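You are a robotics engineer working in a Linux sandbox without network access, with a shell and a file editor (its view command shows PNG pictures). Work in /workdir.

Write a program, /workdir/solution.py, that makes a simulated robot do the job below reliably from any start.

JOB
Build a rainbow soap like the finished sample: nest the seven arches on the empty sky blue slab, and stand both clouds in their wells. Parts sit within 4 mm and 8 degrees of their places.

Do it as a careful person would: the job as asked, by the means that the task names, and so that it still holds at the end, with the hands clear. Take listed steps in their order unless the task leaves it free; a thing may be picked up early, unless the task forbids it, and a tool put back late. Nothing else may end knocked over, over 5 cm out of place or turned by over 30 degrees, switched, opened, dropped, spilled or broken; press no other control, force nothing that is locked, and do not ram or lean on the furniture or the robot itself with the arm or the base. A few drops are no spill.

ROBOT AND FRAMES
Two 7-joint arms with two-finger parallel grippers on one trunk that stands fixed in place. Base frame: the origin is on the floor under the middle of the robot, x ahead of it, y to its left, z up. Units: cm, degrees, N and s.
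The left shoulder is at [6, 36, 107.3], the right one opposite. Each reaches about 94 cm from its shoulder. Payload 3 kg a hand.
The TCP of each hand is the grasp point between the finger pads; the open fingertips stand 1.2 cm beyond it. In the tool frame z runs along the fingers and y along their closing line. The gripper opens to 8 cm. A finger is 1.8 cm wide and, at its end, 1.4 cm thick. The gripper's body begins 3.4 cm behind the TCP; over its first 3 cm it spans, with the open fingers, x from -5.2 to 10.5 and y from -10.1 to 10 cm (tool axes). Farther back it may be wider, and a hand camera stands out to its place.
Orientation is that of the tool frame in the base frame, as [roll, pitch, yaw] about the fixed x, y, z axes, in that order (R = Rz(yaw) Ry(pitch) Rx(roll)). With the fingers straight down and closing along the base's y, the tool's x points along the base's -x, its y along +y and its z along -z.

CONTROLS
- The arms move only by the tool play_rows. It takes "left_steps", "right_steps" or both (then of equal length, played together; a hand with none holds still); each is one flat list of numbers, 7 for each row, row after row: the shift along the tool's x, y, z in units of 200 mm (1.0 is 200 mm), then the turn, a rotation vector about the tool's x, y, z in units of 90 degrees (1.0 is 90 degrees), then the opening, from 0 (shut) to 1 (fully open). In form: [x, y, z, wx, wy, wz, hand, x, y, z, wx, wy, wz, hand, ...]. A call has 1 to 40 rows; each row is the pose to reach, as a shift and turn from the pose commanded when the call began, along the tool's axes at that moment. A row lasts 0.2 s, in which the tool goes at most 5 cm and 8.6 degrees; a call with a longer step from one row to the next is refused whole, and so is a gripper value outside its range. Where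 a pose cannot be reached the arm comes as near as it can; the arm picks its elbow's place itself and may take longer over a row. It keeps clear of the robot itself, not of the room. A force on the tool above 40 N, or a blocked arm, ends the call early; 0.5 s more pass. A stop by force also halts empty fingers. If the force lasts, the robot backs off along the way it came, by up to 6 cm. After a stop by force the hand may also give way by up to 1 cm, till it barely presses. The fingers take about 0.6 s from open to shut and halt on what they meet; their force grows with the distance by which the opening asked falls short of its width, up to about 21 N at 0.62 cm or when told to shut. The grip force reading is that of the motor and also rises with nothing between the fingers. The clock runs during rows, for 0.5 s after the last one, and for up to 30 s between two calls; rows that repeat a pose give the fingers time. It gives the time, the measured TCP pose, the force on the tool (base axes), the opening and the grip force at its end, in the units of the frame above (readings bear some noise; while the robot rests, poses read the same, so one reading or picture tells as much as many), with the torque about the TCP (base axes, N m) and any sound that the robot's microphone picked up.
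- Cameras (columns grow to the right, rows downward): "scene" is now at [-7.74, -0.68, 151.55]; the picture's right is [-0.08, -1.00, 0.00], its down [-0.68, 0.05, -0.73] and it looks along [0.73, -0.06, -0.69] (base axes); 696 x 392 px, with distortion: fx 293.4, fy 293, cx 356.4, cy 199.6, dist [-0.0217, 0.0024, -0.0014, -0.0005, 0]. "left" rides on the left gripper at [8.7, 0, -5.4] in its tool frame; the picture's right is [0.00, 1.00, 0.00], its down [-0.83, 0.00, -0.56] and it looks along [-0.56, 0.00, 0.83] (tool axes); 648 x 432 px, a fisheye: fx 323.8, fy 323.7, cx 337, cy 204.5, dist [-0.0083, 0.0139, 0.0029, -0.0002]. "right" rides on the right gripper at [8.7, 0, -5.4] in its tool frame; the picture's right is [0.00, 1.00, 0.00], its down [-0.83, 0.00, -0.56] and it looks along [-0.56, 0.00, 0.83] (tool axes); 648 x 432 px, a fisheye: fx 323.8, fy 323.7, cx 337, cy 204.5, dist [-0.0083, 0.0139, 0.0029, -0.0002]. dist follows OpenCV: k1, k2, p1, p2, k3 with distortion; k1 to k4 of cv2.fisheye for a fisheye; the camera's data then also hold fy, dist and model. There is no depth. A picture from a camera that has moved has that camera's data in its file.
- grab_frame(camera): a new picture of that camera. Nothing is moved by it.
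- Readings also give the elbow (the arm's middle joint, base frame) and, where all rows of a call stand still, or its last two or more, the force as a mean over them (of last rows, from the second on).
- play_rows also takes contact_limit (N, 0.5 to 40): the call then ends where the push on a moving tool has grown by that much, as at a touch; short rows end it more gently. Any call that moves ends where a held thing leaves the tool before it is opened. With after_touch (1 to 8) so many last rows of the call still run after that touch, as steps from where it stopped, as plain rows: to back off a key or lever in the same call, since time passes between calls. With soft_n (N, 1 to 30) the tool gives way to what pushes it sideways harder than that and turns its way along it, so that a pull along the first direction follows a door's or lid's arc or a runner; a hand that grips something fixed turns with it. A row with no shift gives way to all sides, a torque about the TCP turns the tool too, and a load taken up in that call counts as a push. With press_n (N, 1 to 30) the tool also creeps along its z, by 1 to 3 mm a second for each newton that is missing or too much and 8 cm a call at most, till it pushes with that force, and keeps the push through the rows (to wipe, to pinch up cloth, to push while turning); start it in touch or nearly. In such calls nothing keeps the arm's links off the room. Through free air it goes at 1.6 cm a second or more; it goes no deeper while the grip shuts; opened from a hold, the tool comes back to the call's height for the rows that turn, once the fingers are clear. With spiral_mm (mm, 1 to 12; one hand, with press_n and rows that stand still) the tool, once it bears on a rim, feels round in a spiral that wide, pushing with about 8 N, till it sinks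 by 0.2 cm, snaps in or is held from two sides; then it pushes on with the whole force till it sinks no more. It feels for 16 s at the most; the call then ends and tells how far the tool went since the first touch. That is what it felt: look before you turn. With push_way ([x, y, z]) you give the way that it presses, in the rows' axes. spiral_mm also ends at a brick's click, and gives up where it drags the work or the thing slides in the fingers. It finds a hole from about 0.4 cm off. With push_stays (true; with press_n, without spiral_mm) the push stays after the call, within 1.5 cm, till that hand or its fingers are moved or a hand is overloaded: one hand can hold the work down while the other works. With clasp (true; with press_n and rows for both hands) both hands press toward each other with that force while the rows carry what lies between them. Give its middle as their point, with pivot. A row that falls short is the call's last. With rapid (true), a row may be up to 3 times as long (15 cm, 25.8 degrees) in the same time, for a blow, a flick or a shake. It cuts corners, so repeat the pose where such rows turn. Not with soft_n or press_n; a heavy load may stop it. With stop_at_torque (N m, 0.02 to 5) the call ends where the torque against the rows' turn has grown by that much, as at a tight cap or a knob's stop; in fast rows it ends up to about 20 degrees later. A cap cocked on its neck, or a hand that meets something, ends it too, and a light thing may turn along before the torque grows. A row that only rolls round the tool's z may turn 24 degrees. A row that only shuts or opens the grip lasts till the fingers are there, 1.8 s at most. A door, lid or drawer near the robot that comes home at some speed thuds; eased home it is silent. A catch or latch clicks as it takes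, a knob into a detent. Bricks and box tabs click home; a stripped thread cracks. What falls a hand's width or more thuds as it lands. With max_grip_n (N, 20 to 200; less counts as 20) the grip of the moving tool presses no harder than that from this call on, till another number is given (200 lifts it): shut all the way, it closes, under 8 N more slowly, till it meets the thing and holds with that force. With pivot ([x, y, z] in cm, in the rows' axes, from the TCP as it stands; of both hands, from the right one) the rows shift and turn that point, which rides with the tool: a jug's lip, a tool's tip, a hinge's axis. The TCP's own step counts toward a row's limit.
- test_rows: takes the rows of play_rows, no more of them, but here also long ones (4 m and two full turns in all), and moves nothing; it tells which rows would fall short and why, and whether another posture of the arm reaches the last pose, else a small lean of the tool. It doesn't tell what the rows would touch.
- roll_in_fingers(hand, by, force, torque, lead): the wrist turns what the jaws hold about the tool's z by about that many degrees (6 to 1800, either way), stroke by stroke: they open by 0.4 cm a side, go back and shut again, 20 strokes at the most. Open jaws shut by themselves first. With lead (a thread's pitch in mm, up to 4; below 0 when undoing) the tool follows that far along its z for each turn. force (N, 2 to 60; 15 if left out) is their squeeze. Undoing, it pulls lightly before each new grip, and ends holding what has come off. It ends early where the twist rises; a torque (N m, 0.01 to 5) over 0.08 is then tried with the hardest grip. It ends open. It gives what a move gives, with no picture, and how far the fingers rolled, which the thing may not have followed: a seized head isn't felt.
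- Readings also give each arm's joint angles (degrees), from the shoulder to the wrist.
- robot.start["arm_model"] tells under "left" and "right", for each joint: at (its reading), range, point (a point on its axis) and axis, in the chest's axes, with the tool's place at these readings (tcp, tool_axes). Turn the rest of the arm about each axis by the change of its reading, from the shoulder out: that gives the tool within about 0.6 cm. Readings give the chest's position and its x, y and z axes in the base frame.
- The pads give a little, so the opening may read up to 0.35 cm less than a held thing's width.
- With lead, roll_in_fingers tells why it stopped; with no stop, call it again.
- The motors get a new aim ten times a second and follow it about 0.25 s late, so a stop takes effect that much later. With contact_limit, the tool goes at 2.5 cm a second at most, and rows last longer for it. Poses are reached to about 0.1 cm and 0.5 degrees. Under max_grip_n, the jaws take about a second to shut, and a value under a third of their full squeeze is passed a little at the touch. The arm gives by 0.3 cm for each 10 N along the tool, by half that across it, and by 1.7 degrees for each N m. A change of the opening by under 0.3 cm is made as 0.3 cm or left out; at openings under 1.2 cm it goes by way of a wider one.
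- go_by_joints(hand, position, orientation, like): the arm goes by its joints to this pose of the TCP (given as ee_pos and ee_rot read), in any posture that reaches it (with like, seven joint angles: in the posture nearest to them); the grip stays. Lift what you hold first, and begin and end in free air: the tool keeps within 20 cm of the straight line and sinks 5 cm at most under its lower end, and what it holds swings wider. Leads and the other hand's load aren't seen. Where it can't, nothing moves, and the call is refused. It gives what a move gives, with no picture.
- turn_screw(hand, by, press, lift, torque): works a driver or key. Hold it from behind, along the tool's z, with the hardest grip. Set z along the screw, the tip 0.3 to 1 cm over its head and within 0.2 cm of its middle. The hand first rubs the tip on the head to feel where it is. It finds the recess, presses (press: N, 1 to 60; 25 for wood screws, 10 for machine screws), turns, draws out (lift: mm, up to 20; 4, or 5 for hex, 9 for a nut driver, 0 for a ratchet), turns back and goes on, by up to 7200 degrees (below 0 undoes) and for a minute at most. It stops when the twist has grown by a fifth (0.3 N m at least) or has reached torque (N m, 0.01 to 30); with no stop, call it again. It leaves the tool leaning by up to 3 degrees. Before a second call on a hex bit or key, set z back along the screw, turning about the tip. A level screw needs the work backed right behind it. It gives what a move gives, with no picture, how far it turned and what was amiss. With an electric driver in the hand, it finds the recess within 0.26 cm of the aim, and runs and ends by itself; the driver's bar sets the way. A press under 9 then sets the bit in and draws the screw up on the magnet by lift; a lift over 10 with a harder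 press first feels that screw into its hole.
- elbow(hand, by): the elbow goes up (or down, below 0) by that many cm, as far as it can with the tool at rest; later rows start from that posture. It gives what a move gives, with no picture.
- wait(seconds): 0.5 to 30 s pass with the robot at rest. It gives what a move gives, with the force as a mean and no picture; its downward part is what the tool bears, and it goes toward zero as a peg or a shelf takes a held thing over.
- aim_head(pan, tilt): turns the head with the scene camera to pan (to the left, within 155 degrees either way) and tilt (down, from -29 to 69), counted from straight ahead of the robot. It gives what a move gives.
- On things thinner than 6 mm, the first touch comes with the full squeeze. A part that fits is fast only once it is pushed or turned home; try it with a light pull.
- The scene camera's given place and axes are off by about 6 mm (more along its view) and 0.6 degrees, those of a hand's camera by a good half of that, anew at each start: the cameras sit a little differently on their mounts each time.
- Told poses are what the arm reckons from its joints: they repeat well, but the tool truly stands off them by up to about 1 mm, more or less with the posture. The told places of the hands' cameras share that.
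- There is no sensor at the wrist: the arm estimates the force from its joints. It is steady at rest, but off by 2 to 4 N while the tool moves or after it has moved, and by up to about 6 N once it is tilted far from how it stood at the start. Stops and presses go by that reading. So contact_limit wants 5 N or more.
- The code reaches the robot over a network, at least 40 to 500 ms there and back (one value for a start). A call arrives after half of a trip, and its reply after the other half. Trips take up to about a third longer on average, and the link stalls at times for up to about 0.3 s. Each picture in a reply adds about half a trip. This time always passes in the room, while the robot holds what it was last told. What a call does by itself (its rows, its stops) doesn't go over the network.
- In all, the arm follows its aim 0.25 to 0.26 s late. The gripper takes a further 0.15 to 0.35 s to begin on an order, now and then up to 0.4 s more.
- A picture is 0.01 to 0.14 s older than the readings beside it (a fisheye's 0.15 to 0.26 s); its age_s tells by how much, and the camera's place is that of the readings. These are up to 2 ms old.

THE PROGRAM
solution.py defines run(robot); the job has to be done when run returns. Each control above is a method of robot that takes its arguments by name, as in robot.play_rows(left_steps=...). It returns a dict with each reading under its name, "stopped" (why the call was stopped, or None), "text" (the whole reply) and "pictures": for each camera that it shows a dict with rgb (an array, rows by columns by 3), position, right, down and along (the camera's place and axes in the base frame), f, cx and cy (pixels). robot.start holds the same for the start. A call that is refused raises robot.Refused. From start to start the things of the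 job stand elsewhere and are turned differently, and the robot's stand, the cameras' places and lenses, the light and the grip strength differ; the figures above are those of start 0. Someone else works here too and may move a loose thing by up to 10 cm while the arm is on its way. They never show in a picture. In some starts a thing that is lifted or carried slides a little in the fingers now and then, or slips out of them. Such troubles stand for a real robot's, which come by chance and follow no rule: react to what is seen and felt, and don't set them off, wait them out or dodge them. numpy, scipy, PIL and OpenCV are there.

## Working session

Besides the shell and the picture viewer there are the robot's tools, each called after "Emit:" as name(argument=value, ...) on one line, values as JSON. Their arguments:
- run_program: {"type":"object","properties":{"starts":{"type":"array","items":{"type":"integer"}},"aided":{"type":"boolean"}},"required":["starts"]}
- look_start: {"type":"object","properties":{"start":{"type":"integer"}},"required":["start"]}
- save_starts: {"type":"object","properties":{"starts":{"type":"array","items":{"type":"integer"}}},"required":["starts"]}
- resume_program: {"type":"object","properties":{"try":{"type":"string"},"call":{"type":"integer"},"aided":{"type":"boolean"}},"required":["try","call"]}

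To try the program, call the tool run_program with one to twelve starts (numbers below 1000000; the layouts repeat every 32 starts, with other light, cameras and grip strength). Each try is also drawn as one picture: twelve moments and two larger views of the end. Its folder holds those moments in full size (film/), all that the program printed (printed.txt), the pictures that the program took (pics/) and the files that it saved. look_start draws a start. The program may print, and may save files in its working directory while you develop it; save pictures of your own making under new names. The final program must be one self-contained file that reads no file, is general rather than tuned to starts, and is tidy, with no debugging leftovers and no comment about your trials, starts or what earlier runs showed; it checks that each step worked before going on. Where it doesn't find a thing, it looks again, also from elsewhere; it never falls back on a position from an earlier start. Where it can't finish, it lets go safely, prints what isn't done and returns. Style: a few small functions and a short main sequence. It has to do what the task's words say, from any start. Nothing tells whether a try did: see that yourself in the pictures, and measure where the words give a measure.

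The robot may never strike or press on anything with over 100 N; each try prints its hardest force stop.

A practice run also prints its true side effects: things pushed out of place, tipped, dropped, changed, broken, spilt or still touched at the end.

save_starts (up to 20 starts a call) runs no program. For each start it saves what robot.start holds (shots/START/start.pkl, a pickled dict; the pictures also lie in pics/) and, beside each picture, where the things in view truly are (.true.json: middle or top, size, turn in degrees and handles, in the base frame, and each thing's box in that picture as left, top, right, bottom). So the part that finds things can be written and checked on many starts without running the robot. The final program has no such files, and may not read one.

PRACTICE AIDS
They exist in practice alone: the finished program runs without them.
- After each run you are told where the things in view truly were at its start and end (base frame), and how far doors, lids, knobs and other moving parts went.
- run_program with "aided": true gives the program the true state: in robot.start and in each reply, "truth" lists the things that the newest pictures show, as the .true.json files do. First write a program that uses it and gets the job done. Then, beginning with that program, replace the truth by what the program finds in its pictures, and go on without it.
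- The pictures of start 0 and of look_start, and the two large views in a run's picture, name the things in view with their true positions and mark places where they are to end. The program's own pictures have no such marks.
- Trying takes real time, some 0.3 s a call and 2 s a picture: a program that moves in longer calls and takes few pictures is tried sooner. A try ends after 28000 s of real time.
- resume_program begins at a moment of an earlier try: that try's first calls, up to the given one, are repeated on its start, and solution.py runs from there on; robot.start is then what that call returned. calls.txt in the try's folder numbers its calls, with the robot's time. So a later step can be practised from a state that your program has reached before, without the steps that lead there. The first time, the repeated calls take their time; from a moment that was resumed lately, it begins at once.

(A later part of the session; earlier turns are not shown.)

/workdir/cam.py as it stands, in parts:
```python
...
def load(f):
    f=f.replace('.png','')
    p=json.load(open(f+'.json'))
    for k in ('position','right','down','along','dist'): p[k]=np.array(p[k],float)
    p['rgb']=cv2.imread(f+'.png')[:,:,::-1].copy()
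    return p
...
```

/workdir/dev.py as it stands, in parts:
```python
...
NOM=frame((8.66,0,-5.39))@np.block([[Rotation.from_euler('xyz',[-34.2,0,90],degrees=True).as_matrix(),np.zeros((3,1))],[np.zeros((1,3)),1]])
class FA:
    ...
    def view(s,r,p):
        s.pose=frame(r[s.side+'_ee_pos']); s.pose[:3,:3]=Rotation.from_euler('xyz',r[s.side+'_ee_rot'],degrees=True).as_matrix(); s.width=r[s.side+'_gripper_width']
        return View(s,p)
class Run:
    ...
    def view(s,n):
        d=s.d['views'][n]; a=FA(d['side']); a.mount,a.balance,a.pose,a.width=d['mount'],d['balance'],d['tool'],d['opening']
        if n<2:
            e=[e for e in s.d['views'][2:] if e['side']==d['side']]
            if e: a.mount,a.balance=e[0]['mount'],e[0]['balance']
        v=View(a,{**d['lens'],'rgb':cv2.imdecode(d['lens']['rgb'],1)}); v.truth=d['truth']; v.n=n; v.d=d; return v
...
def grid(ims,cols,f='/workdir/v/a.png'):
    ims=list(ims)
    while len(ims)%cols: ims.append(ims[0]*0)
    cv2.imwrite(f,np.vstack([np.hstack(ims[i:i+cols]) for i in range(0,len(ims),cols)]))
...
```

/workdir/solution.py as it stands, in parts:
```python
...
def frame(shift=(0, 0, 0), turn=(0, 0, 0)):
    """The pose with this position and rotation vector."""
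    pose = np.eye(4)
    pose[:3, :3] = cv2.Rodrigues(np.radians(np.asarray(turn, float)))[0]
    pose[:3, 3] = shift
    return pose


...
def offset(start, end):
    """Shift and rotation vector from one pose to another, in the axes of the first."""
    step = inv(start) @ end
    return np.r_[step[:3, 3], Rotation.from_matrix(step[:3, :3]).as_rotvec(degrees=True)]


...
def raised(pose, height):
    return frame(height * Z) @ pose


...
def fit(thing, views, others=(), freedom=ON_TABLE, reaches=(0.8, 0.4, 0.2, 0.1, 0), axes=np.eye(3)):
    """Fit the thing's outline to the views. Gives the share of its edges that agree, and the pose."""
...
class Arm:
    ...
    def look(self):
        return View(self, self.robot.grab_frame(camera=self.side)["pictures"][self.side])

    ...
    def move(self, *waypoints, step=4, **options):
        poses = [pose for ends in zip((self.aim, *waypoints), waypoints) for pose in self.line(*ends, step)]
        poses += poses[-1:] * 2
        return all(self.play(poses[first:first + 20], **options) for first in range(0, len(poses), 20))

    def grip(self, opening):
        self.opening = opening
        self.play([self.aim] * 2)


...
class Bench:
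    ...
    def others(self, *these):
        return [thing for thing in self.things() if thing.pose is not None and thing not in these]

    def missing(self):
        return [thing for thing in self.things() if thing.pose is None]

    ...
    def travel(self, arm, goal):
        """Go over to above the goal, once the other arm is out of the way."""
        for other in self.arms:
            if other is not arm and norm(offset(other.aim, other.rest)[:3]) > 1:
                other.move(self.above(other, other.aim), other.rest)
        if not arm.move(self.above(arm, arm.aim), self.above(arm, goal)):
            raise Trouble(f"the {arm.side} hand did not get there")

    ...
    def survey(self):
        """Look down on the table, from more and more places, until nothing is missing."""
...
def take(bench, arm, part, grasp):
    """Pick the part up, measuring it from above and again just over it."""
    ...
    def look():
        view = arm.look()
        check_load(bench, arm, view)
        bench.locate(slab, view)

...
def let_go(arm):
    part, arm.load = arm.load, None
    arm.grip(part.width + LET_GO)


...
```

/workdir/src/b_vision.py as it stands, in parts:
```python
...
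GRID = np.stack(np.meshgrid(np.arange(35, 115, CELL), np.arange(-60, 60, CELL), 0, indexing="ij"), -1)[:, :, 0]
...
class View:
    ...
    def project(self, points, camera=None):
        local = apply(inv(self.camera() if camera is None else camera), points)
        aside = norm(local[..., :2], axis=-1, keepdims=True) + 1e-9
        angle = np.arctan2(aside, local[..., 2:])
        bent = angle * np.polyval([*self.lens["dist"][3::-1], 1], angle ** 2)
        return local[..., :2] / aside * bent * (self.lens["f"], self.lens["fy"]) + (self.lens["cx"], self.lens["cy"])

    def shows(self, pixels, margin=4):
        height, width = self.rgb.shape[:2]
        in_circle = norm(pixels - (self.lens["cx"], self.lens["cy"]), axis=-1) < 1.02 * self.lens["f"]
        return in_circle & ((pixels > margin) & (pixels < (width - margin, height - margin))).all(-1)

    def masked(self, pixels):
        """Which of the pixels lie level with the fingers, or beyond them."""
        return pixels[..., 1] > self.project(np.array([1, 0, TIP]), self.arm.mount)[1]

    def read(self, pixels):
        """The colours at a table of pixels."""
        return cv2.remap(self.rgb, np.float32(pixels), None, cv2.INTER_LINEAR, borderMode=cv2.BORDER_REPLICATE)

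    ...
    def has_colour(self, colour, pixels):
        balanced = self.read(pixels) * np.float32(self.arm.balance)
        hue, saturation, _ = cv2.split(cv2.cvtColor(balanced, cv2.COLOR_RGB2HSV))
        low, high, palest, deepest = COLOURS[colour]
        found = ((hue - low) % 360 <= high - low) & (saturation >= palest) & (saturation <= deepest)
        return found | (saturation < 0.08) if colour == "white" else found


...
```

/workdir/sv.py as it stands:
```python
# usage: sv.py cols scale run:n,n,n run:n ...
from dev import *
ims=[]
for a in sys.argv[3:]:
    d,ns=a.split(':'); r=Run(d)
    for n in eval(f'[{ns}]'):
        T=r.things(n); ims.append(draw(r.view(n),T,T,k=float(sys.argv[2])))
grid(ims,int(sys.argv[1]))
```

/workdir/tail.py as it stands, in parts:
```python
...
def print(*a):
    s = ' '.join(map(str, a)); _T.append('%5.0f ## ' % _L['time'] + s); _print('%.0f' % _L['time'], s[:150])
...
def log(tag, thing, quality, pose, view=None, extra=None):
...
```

View /workdir/v/a.png

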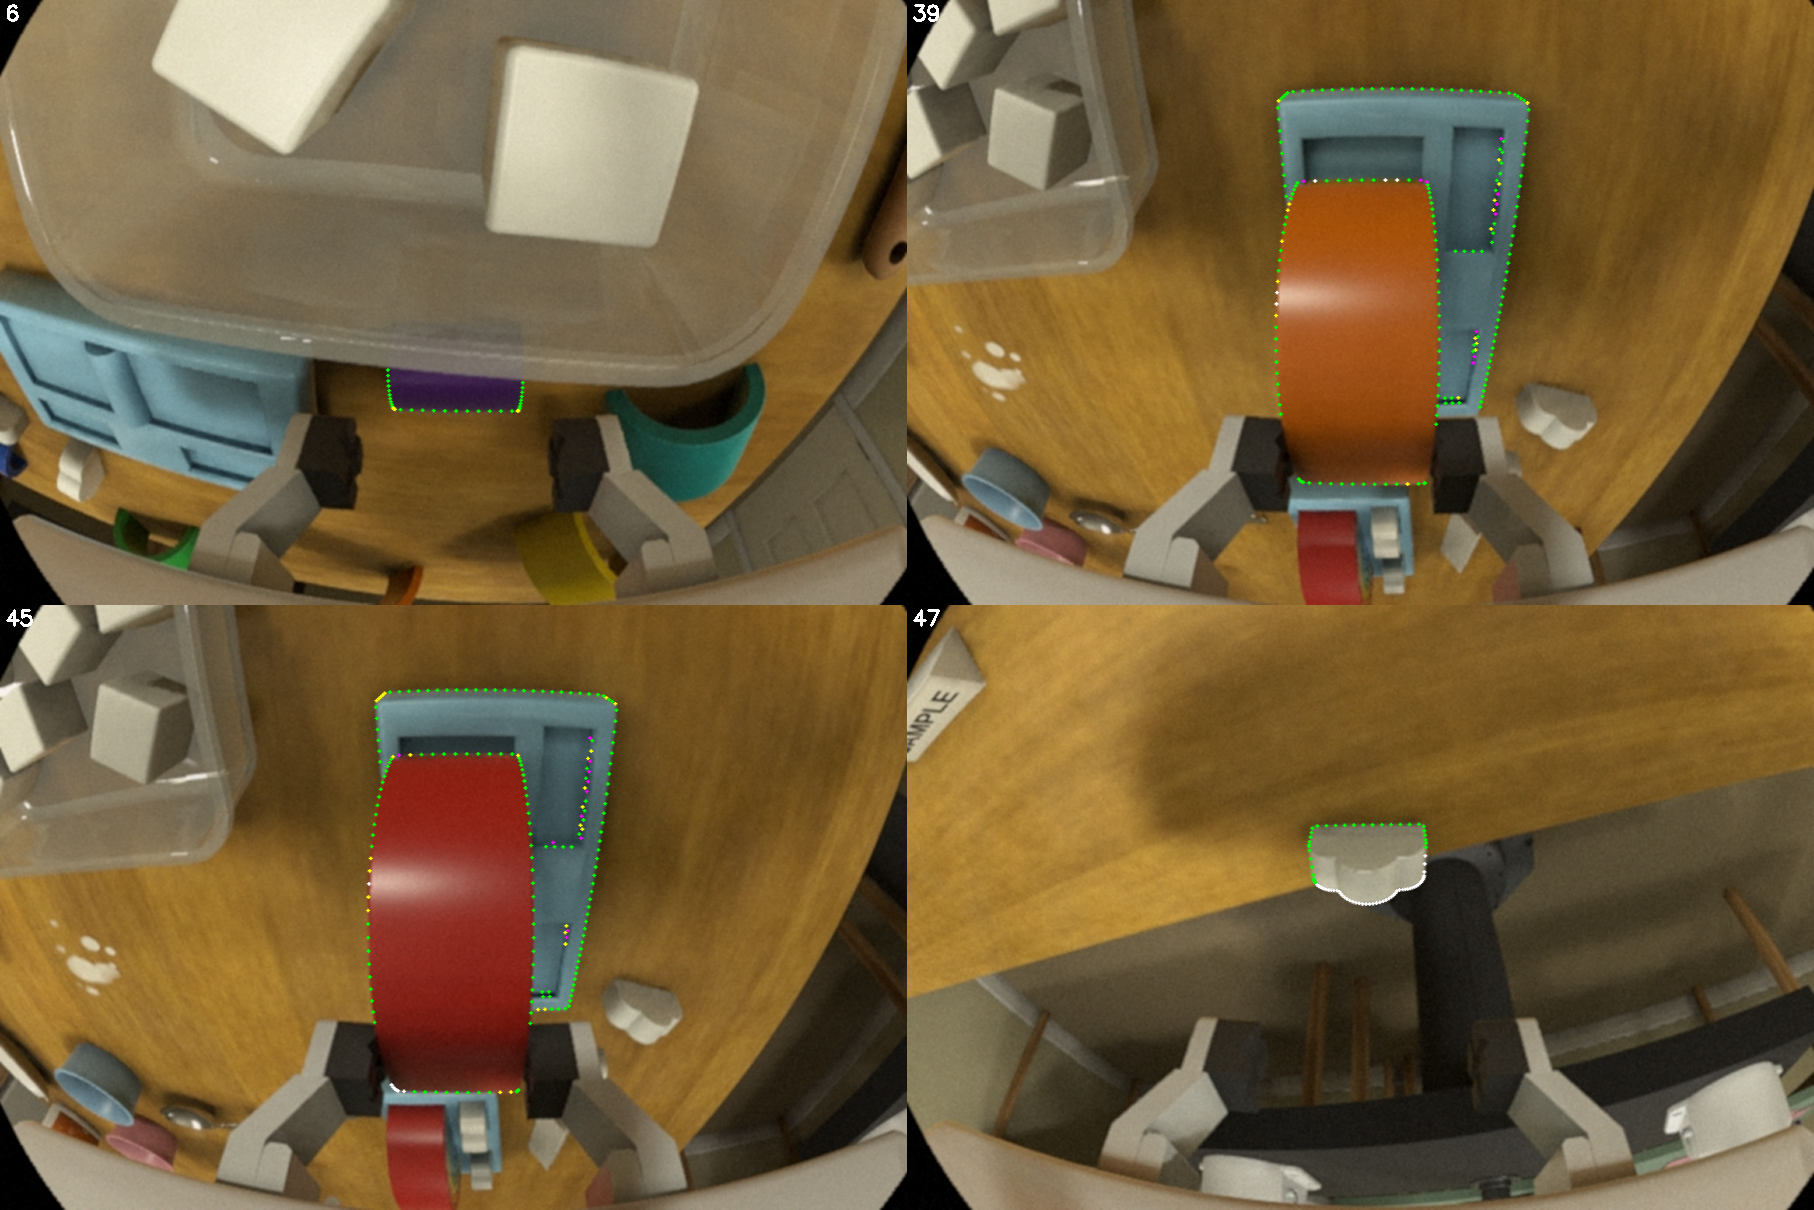

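```bash
cd /workdir && cat > exp_slip.py <<'E'

def run(robot):
    bench = Bench(robot); bench.survey()
    global BITE
    for k in range(16):
        part = bench.parts[(4, 5, 2, 1, 7, 3)[k % 6]]
        try:
            if bench.missing(): bench.survey()
            BITE = 1.2
            goal = part.pose.copy()
            routes = bench.routes(part, part.pose, goal)
            if not routes: continue
            _, arm, grasp, facing = routes[0]
            if not part.radius: grasp = raised(grasp, -0.4)
            take(bench, arm, part, grasp)
            bench.travel(arm, frame((0, 0, 0)) @ goal @ inv(arm.held))
            ok = arm.move(frame((-3, 10, 0)) @ arm.aim, arm.aim)
            v = arm.look()
            q, pose = fit(part, [v], bench.others(part), (0.5, 0.05, 0.5, 0.5 if part.radius else 3, 5, 0.5), (1.2, .8, 0.4, 0.2, 0.1, 0), arm.pose[:3, :3])
            o = offset(part.pose, pose)
            log('load', part, q, pose, v, o)
            if norm(o[:3]) > .2 or arm.width < 3: print(k, part.name, o.round(2), round(q, 2), arm.width)
            if arm.width < 3:
                part.pose = arm.load = None; arm.grip(8); continue
            arm.held = inv(arm.pose) @ pose @ frame(turn=-o[3:] * (abs(o[4]) < 5))
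            arm.move(goal @ inv(arm.held), step=.5, contact_limit=8)
            let_go(arm)
        except Trouble as t:
            print(k, t)
            if arm.load: let_go(arm)
E
cat src/*.py exp_slip.py tail.py > solution.py
```

```text
(no output)
```

Emit:
run_program(starts=[5,7,8,10,11,15], aided=true)

```text
start 5: the program ran to its end; ended at 467 s after 228 calls; force stops 0; side effects: none; picture: runs/012_start5/film.png
truly, at the start (base frame, cm): sky blue soap slab middle [79.2, -8.5, 77.1], turned -85.0 degrees; purple soap arch middle [81.1, -20.6, 76.7], turned -106.0 degrees; blue soap arch middle [72.2, 3.3, 77.0], turned -111.0 degrees; teal soap arch middle [72.5, -25.4, 77.4], turned 127.0 degrees; green soap arch middle [63.4, 3.7, 77.7], turned -94.0 degrees; yellow soap arch middle [65.0, -26.5, 78.0], turned -98.0 degrees; orange soap arch middle [64.5, -14.6, 78.4], turned 84.0 degrees; red soap arch middle [62.5, 15.8, 78.7], turned -93.0 degrees; soap cloud middle [72.3, -18.6, 77.3], turned -14.0 degrees; soap cloud middle [65.8, -3.5, 77.3], turned 61.0 degrees; sample sign middle [69.3, 13.4, 77.1], turned -92.0 degrees; finished rainbow soap middle [80.3, 10.5, 79.4], turned -92.0 degrees; soap base cube middle [88.9, -21.0, 77.8], turned 5.0 degrees
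truly, at the end (base frame, cm): sky blue soap slab middle [79.2, -8.5, 77.1], turned -85.0 degrees; purple soap arch middle [81.1, -20.6, 76.7], turned -106.0 degrees; blue soap arch middle [72.1, 3.6, 77.0], turned -111.0 degrees; teal soap arch middle [72.0, -25.4, 77.4], turned 128.0 degrees; green soap arch middle [63.3, 3.9, 77.7], turned -94.0 degrees; yellow soap arch middle [64.7, -26.4, 78.0], turned -97.0 degrees; orange soap arch middle [64.1, -14.6, 78.4], turned 84.0 degrees; red soap arch middle [62.5, 15.8, 78.7], turned -93.0 degrees; soap cloud middle [71.8, -18.6, 77.4], turned -14.0 degrees; soap cloud middle [65.8, -3.5, 77.3], turned 61.0 degrees; sample sign middle [69.3, 13.4, 77.1], turned -92.0 degrees; finished rainbow soap middle [80.3, 10.5, 79.4], turned -92.0 degrees; soap base cube middle [90.0, -16.1, 77.8], turned -28.0 degrees; spoon middle [95.5, 13.0, 76.9], turned 12.0 degrees; soap base cube middle [88.9, -21.0, 77.8], turned 5.0 degrees; soap cube tub middle [94.5, -18.0, 78.2], turned 3.0 degrees
466 cpu 26

start 7: the program ran to its end; ended at 414 s after 218 calls; force stops 0; side effects: none; picture: runs/012_start7/film.png
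truly, at the start (base frame, cm): sky blue soap slab middle [83.5, -14.5, 77.1], turned -96.0 degrees; purple soap arch middle [75.6, -19.7, 76.7], turned 59.0 degrees; blue soap arch middle [75.9, -2.4, 77.0], turned -88.0 degrees; teal soap arch middle [79.3, -29.6, 77.4], turned 83.0 degrees; green soap arch middle [69.2, -5.6, 77.7], turned -102.0 degrees; yellow soap arch middle [70.4, -33.0, 78.0], turned -134.0 degrees; orange soap arch middle [67.3, -16.4, 78.4], turned -87.0 degrees; red soap arch middle [74.6, 21.1, 78.7], turned 145.0 degrees; soap cloud middle [70.4, 12.3, 77.3], turned 174.0 degrees; soap cloud middle [84.9, -33.4, 77.3], turned -129.0 degrees; sample sign middle [73.4, 6.2, 77.1], turned -91.0 degrees
truly, at the end (base frame, cm): sky blue soap slab middle [83.5, -14.5, 77.1], turned -96.0 degrees; purple soap arch middle [75.6, -19.7, 76.7], turned 59.0 degrees; blue soap arch middle [75.5, -2.5, 77.0], turned -90.0 degrees; teal soap arch middle [78.7, -29.7, 77.4], turned 83.0 degrees; green soap arch middle [67.6, 2.7, 77.7], turned -105.0 degrees; yellow soap arch middle [69.8, -32.9, 78.0], turned -134.0 degrees; orange soap arch middle [66.8, -16.5, 78.4], turned -87.0 degrees; red soap arch middle [74.6, 21.1, 78.7], turned 145.0 degrees; soap cloud middle [70.3, 12.1, 77.4], turned 173.0 degrees; soap cloud middle [84.9, -33.4, 77.3], turned -129.0 degrees; sample sign middle [73.4, 6.2, 77.1], turned -91.0 degrees; finished rainbow soap middle [85.2, 6.2, 79.4], turned -90.0 degrees; soap base cube middle [95.0, -21.1, 77.8], turned -28.0 degrees; soap base cube middle [93.9, -26.0, 77.8], turned 5.0 degrees; spoon middle [100.5, 8.0, 76.9], turned 12.0 degrees; soap cube tub middle [99.5, -23.0, 78.2], turned 3.0 degrees
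165 5 the green arch is not where it was
414 cpu 26

start 8: the program ran to its end; ended at 385 s after 222 calls; force stops 0; side effects: none; picture: runs/012_start8/film.png
truly, at the start (base frame, cm): sky blue soap slab middle [78.6, -10.2, 77.1], turned -180.0 degrees; purple soap arch middle [68.7, -22.4, 76.7], turned 47.0 degrees; blue soap arch middle [66.1, -4.3, 77.0], turned -105.0 degrees; teal soap arch middle [69.6, -30.6, 77.4], turned -133.0 degrees; green soap arch middle [61.1, 3.0, 77.7], turned 170.0 degrees; yellow soap arch middle [58.5, -30.5, 78.0], turned -83.0 degrees; orange soap arch middle [58.1, -16.9, 78.4], turned -101.0 degrees; red soap arch middle [63.6, 19.6, 78.7], turned -20.0 degrees; soap cloud middle [75.3, -20.5, 77.3], turned -121.0 degrees; soap cloud middle [67.6, -16.2, 77.3], turned 41.0 degrees; sample sign middle [68.0, 6.5, 77.1], turned -90.0 degrees; finished rainbow soap middle [75.1, 6.6, 79.4], turned -92.0 degrees
truly, at the end (base frame, cm): sky blue soap slab middle [78.6, -10.2, 77.1], turned -180.0 degrees; purple soap arch middle [68.7, -22.4, 76.7], turned 47.0 degrees; blue soap arch middle [65.4, -4.7, 77.0], turned -118.0 degrees; teal soap arch middle [69.6, -30.9, 77.4], turned -132.0 degrees; green soap arch middle [61.0, 2.8, 77.7], turned 169.0 degrees; yellow soap arch middle [58.2, -30.7, 78.0], turned -82.0 degrees; orange soap arch middle [57.9, -17.0, 78.4], turned -100.0 degrees; red soap arch middle [63.6, 19.6, 78.7], turned -20.0 degrees; soap cloud middle [75.3, -20.5, 77.3], turned -121.0 degrees; soap cloud middle [67.6, -16.3, 77.4], turned 42.0 degrees; sample sign middle [68.0, 6.5, 77.1], turned -90.0 degrees; finished rainbow soap middle [75.1, 6.6, 79.4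], turned -92.0 degrees; soap base cube middle [85.0, -21.1, 77.8], turned -28.0 degrees; soap base cube middle [83.9, -26.0, 77.8], turned 5.0 degrees; soap cube tub middle [89.5, -23.0, 78.2], turned 3.0 degrees; soap base cube middle [87.9, -25.3, 77.8], turned 33.0 degrees
383    STOP stopped in row 4 (right hand): the held thing left the tool; the commanded pose is now the measured one
383 15 the right hand did not get there
385 cpu 27

start 10: the program ran to its end; ended at 404 s after 220 calls; force stops 0; side effects: none; picture: runs/012_start10/film.png
truly, at the start (base frame, cm): sky blue soap slab middle [73.9, -10.5, 77.1], turned -101.0 degrees; purple soap arch middle [65.5, -13.1, 76.7], turned 7.0 degrees; blue soap arch middle [66.1, 2.2, 77.0], turned -95.0 degrees; teal soap arch middle [65.9, -26.1, 77.4], turned -158.0 degrees; green soap arch middle [58.8, 1.7, 77.7], turned -85.0 degrees; yellow soap arch middle [58.6, -28.2, 78.0], turned -79.0 degrees; orange soap arch middle [57.4, -11.1, 78.4], turned -55.0 degrees; red soap arch middle [57.8, 14.7, 78.7], turned -92.0 degrees; soap cloud middle [72.8, 22.5, 77.3], turned 35.0 degrees; soap cloud middle [74.1, -21.3, 77.3], turned -16.0 degrees; sample sign middle [64.3, 15.2, 77.1], turned -111.0 degrees; finished rainbow soap middle [74.2, 9.5, 79.4], turned -90.0 degrees
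truly, at the end (base frame, cm): sky blue soap slab middle [73.9, -10.5, 77.1], turned -101.0 degrees; purple soap arch middle [65.5, -13.1, 76.7], turned 7.0 degrees; blue soap arch middle [65.7, 2.1, 77.0], turned -94.0 degrees; teal soap arch middle [66.0, -26.3, 77.4], turned -158.0 degrees; green soap arch middle [58.5, 1.8, 77.7], turned -86.0 degrees; yellow soap arch middle [59.3, -21.5, 78.0], turned -80.0 degrees; orange soap arch middle [57.5, -11.2, 78.4], turned -55.0 degrees; red soap arch middle [57.8, 14.7, 78.7], turned -92.0 degrees; soap cloud middle [72.6, 22.4, 77.4], turned 35.0 degrees; soap cloud middle [74.1, -21.3, 77.3], turned -16.0 degrees; finished rainbow soap middle [74.2, 9.5, 79.4], turned -90.0 degrees; sample sign middle [64.3, 15.2, 77.1], turned -111.0 degrees; soap base cube middle [85.0, -16.1, 77.8], turned -28.0 degrees; soap base cube middle [83.9, -21.0, 77.8], turned 5.0 degrees; spoon middle [90.5, 13.0, 76.9], turned 12.0 degrees; soap cube tub middle [89.5, -18.0, 78.2], turned 3.0 degrees
77    STOP stopped in row 18 (right hand): the force on the tool changed by as much as was asked; the commanded pose now lies on the row's line, as far a
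144 4 cloud [-0.    0.19  0.19  0.2  -0.49 -0.11] 0.96 3.95
148    STOP stopped in row 17 (left hand): the force on the tool changed by as much as was asked; the commanded pose now lies on the row's line, as far al
216    STOP stopped in row 18 (right hand): the force on the tool changed by as much as was asked; the commanded pose now lies on the row's line, as far a
283 10 cloud [-0.    0.16  0.16  0.03 -0.5   0.12] 0.89 3.95
320 12 the yellow arch is not where it was
404 cpu 27

start 11: the program ran to its end; ended at 454 s after 212 calls; force stops 0; side effects: none; picture: runs/012_start11/film.png
truly, at the start (base frame, cm): sky blue soap slab middle [75.3, -2.1, 77.1], turned -88.0 degrees; purple soap arch middle [76.3, -13.3, 76.7], turned -9.0 degrees; blue soap arch middle [65.1, 13.9, 77.0], turned -104.0 degrees; teal soap arch middle [66.0, -18.8, 77.4], turned -88.0 degrees; green soap arch middle [57.7, 4.3, 77.7], turned -83.0 degrees; yellow soap arch middle [57.9, -10.7, 78.0], turned 169.0 degrees; orange soap arch middle [62.5, -3.7, 78.4], turned -11.0 degrees; red soap arch middle [59.3, 25.2, 78.7], turned -68.0 degrees; soap cloud middle [63.2, 5.6, 77.3], turned -109.0 degrees; soap cloud middle [58.9, 15.8, 77.3], turned 95.0 degrees; sample sign middle [68.0, 21.5, 77.1], turned -90.0 degrees; soap base cube middle [83.9, -11.0, 77.8], turned 5.0 degrees; finished rainbow soap middle [75.0, 15.4, 79.4], turned -88.0 degrees; soap base cube middle [85.0, -6.1, 77.8], turned -28.0 degrees; soap base cube middle [87.9, -10.3, 77.8], turned 33.0 degrees; soap cube tub middle [89.5, -8.0, 78.2], turned 3.0 degrees
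truly, at the end (base frame, cm): sky blue soap slab middle [75.3, -2.1, 77.1], turned -88.0 degrees; purple soap arch middle [76.3, -13.3, 76.7], turned -9.0 degrees; blue soap arch middle [65.1, 13.7, 77.0], turned -104.0 degrees; teal soap arch middle [65.9, -18.9, 77.4], turned -88.0 degrees; green soap arch middle [57.6, 4.0, 77.7], turned -82.0 degrees; yellow soap arch middle [58.0, -10.6, 78.0], turned 169.0 degrees; orange soap arch middle [62.6, -3.5, 78.4], turned -12.0 degrees; red soap arch middle [59.3, 25.2, 78.7], turned -68.0 degrees; soap cloud middle [63.2, 5.6, 77.3], turned -109.0 degrees; soap cloud middle [58.9, 15.8, 77.3], turned 95.0 degrees; sample sign middle [68.0, 21.5, 77.1], turned -90.0 degrees; finished rainbow soap middle [75.0, 15.4, 79.4], turned -88.0 degrees; soap base cube middle [85.0, -6.1, 77.8], turned -28.0 degrees; spoon middle [90.5, 23.0, 76.9], turned 12.0 degrees; soap base cube middle [83.9, -11.0, 77.8], turned 5.0 degrees; soap cube tub middle [89.5, -8.0, 78.2], turned 3.0 degrees
157 4 the cloud needs another grip
313 10 the cloud needs another grip
454 cpu 28

start 15: the program ran to its end; ended at 418 s after 227 calls; force stops 0; side effects: none; picture: runs/012_start15/film.png
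truly, at the start (base frame, cm): sky blue soap slab middle [70.2, 0.7, 77.1], turned -93.0 degrees; purple soap arch middle [71.1, -9.9, 76.7], turned 143.0 degrees; blue soap arch middle [55.9, 14.3, 77.0], turned -6.0 degrees; teal soap arch middle [70.6, -17.9, 77.4], turned 101.0 degrees; green soap arch middle [53.3, 7.0, 77.7], turned -107.0 degrees; yellow soap arch middle [60.5, -16.5, 78.0], turned -68.0 degrees; orange soap arch middle [54.0, -4.4, 78.4], turned -93.0 degrees; red soap arch middle [62.8, 30.3, 78.7], turned -3.0 degrees; soap cloud middle [59.3, 5.1, 77.3], turned 97.0 degrees; soap cloud middle [62.2, -0.7, 77.3], turned 74.0 degrees; finished rainbow soap middle [69.9, 18.1, 79.4], turned -94.0 degrees; sample sign middle [62.7, 13.7, 77.1], turned -86.0 degrees; soap base cube middle [78.9, -11.0, 77.8], turned 5.0 degrees; soap base cube middle [82.9, -10.3, 77.8], turned 33.0 degrees; soap base cube middle [80.0, -6.1, 77.8], turned -28.0 degrees; pouring jug middle [87.5, 37.0, 83.2], turned -155.0 degrees
truly, at the end (base frame, cm): sky blue soap slab middle [70.2, 0.7, 77.1], turned -93.0 degrees; purple soap arch middle [71.1, -9.9, 76.7], turned 143.0 degrees; blue soap arch middle [55.7, 14.1, 77.0], turned -6.0 degrees; teal soap arch middle [70.9, -18.2, 77.4], turned 102.0 degrees; green soap arch middle [53.1, 7.1, 77.7], turned -108.0 degrees; yellow soap arch middle [60.7, -16.7, 78.0], turned -67.0 degrees; orange soap arch middle [54.4, -4.4, 78.4], turned -93.0 degrees; red soap arch middle [62.8, 30.3, 78.7], turned -3.0 degrees; soap cloud middle [59.2, 5.0, 77.4], turned 97.0 degrees; soap cloud middle [62.2, -0.7, 77.3], turned 74.0 degrees; sample sign middle [62.7, 13.7, 77.1], turned -86.0 degrees; finished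 rainbow soap middle [69.9, 18.1, 79.4], turned -94.0 degrees; soap base cube middle [80.0, -6.1, 77.8], turned -28.0 degrees; spoon middle [85.5, 23.0, 76.9], turned 12.0 degrees; soap base cube middle [78.9, -11.0, 77.8], turned 5.0 degrees; soap cube tub middle [84.5, -8.0, 78.2], turned 3.0 degrees
418 cpu 29
```

```bash
cd /workdir && cat > st.py <<'E'
import re,sys,glob,pickle,numpy as np
np.set_printoptions(precision=2,suppress=True,linewidth=200)
from dev import offset,NOM
for d in sorted(sum([glob.glob(f'runs/{p}*') for p in sys.argv[1:]],[])):
    V=pickle.load(open(d+'/log.pkl','rb'))['views']; R={}
    for l in open(d+'/log.txt'):
        m=re.match(r'\s*\d+ (locate|load|verify) (\w+).*? q([\d.]+) \[(.*?)\].*err \[(.*?)\] (\S+) tilt \d+ (?:\[(.*?)\] )?v(\d+)',l)
        if m and float(m[3])>.45:
            v=V[int(m[8])]; e=np.array(m[5].split(),float)
            R.setdefault((v['side'],m[1]),[]).append(np.r_[v['tool'][:3,:3].T@e if m[1]!='locate' else np.r_[(v['tool'][:3,:3].T@(e*(1,1,0)))[:2],float(m[4].split()[2])-76],np.array(m[7].split(),float)[[2,4]] if m[7] else []])
    for k,v in sorted(R.items()): print(d[5:],*k,len(v),np.mean(v,0),np.std(v,0))
E
python3 st.py 011 012 | grep -v verify; python3 sv.py 3 1 011_start5:30,31,32; grep -E "cloud" runs/012_start10/log.txt | head -8; grep -B4 STOP runs/012_start10/log.txt | head -5 | cut -c1-200
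```

```text
011_start12 right load 18 [ 0.04 -0.02  0.14 -0.02 -0.81] [0.07 0.04 0.05 0.05 1.71]
011_start12 right locate 44 [ 0.02 -0.01 -0.1 ] [0.05 0.03 0.01]
011_start14 right load 18 [-0.02  0.03  0.12 -0.02 -0.48] [0.06 0.03 0.04 0.03 1.28]
011_start14 right locate 45 [-0.04  0.02 -0.09] [0.09 0.03 0.01]
011_start2 right load 14 [ 0.01 -0.01  0.15 -0.04  0.72] [0.08 0.04 0.11 0.1  5.37]
011_start2 right locate 35 [-0.06  0.01 -0.06] [0.08 0.04 0.02]
011_start4 left load 12 [ 0.01 -0.01  0.12 -0.06  1.55] [0.07 0.03 0.04 0.03 0.97]
011_start4 left locate 30 [-0.08 -0.01 -0.04] [0.1  0.03 0.01]
011_start4 right load 6 [-0.04  0.03 -0.02  0.06 -0.13] [0.1  0.04 0.04 0.03 0.36]
011_start4 right locate 14 [-0.13  0.02 -0.02] [0.11 0.04 0.02]
011_start5 right load 10 [-0.04 -0.03  0.11 -0.12 -0.14] [0.04 0.03 0.02 0.17 2.17]
011_start5 right locate 24 [-0.04 -0.01 -0.05] [0.07 0.03 0.01]
011_start6 left load 2 [-0.    0.06  0.14 -0.04  0.58] [0.06 0.01 0.   0.   0.41]
011_start6 left locate 5 [-0.14 -0.02 -0.06] [0.13 0.02 0.01]
011_start6 right load 12 [-0.03  0.02  0.11 -0.03 -0.82] [0.04 0.03 0.03 0.03 1.27]
011_start6 right locate 30 [-0.01  0.02 -0.05] [0.03 0.03 0.01]
012_start10 left load 7 [ 0.01  0.07  0.03  0.14 -0.36] [0.04 0.02 0.04 0.03 0.33]
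012_start10 left locate 14 [-0.05  0.07 -0.13] [0.09 0.03 0.01]
012_start10 right load 8 [ 0.    0.01  0.17 -0.02 -0.62] [0.04 0.05 0.05 0.03 1.2 ]
012_start10 right locate 16 [ 0.03  0.03 -0.15] [0.03 0.05 0.  ]
012_start11 left load 5 [-0.02  0.06  0.09 -0.04  1.57] [0.02 0.03 0.03 0.02 0.68]
012_start11 left locate 10 [ 0.06  0.02 -0.04] [0.02 0.04 0.01]
012_start11 right load 9 [-0.01 -0.03  0.08 -0.02  0.37] [0.04 0.03 0.03 0.02 1.35]
012_start11 right locate 20 [-0.   -0.02 -0.04] [0.05 0.04 0.01]
012_start15 left load 7 [-0.04 -0.02  0.16  0.   -0.05] [0.06 0.03 0.03 0.03 0.32]
012_start15 left locate 14 [-0.03 -0.05 -0.12] [0.06 0.05 0.  ]
012_start15 right load 9 [-0.02  0.04  0.09  0.03 -1.01] [0.02 0.03 0.04 0.02 0.91]
012_start15 right locate 18 [-0.05 -0.03 -0.11] [0.03 0.03 0.01]
012_start5 left load 5 [-0.16 -0.    0.1  -0.01  0.12] [0.02 0.02 0.03 0.01 0.41]
012_start5 left locate 10 [-0.08 -0.03 -0.07] [0.03 0.02 0.  ]
012_start5 right load 11 [-0.02 -0.02  0.07  0.01 -0.23] [0.02 0.03 0.03 0.01 0.39]
012_start5 right locate 22 [-0.03 -0.02 -0.07] [0.03 0.03 0.01]
012_start7 left load 4 [-0.04  0.01  0.08  0.06 -0.05] [0.04 0.02 0.04 0.03 0.27]
012_start7 left locate 8 [-0.06 -0.03 -0.1 ] [0.03 0.02 0.01]
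012_start7 right load 11 [-0.03  0.    0.11  0.01 -0.21] [0.04 0.03 0.03 0.01 0.46]
012_start7 right locate 22 [-0.01  0.02 -0.11] [0.04 0.03 0.01]
012_start8 left load 2 [-0.03 -0.01  0.12 -0.04 -0.73] [0.02 0.04 0.02 0.02 0.16]
012_start8 left locate 4 [-0.05 -0.02 -0.07] [0.03 0.02 0.  ]
012_start8 right load 13 [-0.01 -0.    0.1  -0.03 -0.57] [0.06 0.03 0.05 0.04 0.61]
012_start8 right locate 28 [ 0.04  0.01 -0.06] [0.04 0.04 0.01]
    5 search cloud q0.89 [74.46 -21.55 75.50] -16.1 err [0.36 -0.25 -0.47] -0.1 tilt 0
    5 search cloud q0.88 [72.83 22.69 75.50] 35.1 err [0.03 0.19 -0.47] 0.1 tilt 0
  132 locate cloud q0.95 [72.89 22.50 75.86] 34.9 err [0.09 -0.00 -0.11] -0.1 tilt 0 v21
  136 locate cloud q0.89 [72.92 22.38 75.87] 33.8 err [0.12 -0.12 -0.10] -1.2 tilt 0 v22
  140 taken cloud q0.00 [72.64 22.19 75.87] 33.7 err [0.15 -0.10 -0.20] -0.3 tilt 0 v23
  144 load cloud q0.96 [72.55 22.59 83.72] 34.6 err [0.05 0.08 -0.05] -0.4 tilt 0 [-0.00 0.19 0.19 0.20 -0.49 -0.11] v24
  144 ## 4 cloud [-0.    0.19  0.19  0.2  -0.49 -0.11] 0.96 3.95
  272 locate cloud q0.91 [72.63 22.37 75.86] 34.4 err [0.04 -0.03 -0.21] -0.6 tilt 0 v45
   62 locate orange arch q0.99 [57.35 -11.15 75.85] 124.7 err [-0.05 -0.05 -0.20] -0.3 tilt 0 v9
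   65 locate orange arch q0.99 [57.34 -11.13 75.85] 124.7 err [-0.06 -0.03 -0.20] -0.3 tilt 0 v10
   68 taken orange arch q0.00 [57.37 -11.12 75.85] 124.8 err [-0.03 -0.02 -0.20] -0.2 tilt 0 v11
   72 load orange arch q0.97 [57.31 -11.18 83.53] 124.6 err [-0.05 -0.04 -0.12] -0.4 tilt 0 [0.02 0.00 0.03 0.12 -1.87 -0.18] v12
   77 ##    STOP stopped in row 18 (right hand): the force on the tool changed by as much as was asked; the commanded pose now lies on the row's line, as far along as the tool got
```

View /workdir/v/a.png

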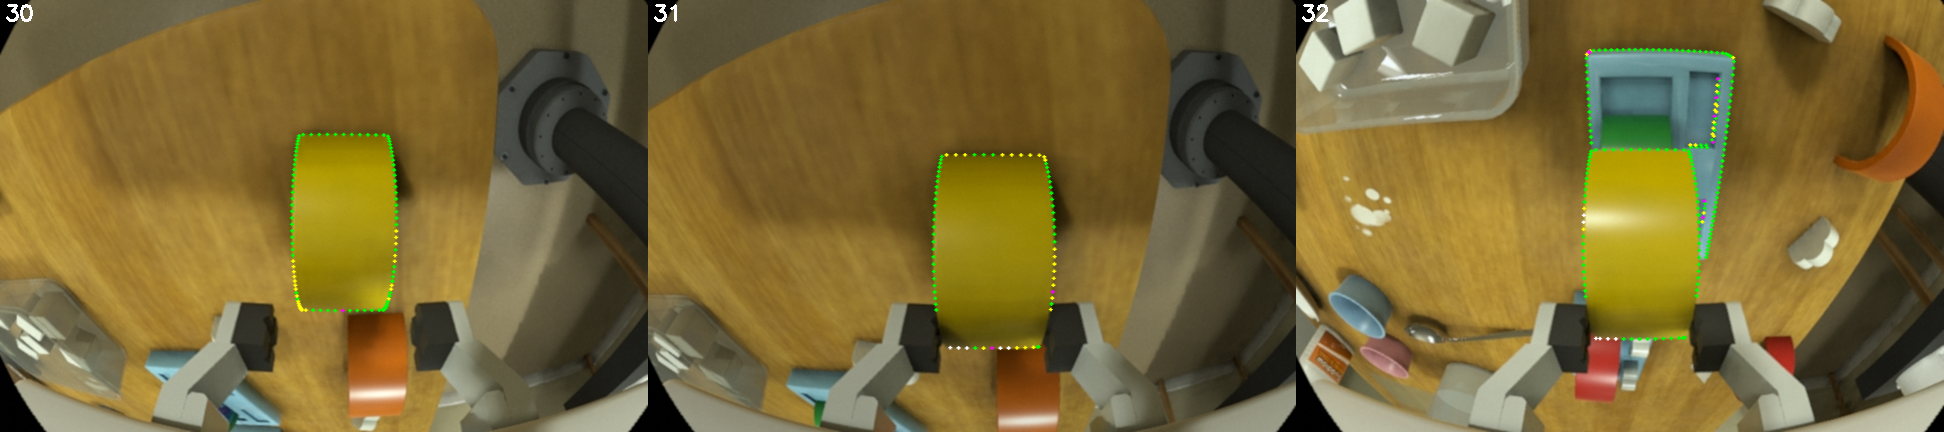

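```bash
cd /workdir && cat > t2.py <<'E'
from dev import *
ims=[]
for d in ('011_start6','012_start10','012_start15','011_start2'):
    r=Run(d); V=[r.view(0),r.view(1)]
    o=[]
    for v in V:
        px=v.project(GRID+76*Z); c=v.read(px)*v.arm.balance; ok=v.shows(px)&~v.masked(px)
        w=v.has_colour('wood',px)&ok
        m=np.median(c[...,0][w])
        o.append((c*ok[...,None],w,c[...,0]/m))
    a=np.uint8(np.clip(o[0][0][...,::-1]*255,0,255)); b=np.uint8(np.clip(o[1][0][...,::-1]*255,0,255))
    w=o[0][1]|o[1][1]; wb=(o[0][1]&(o[0][2]>.6))|(o[1][1]&(o[1][2]>.6))
    m=np.zeros_like(a); m[w]=(0,0,255); m[wb]=255
    ims+=[cv2.resize(x[::-1,::-1],None,fx=2,fy=1.6) for x in (a,b,m)]
grid(ims,3)
E
python3 t2.py
```

```text
(no output)
```

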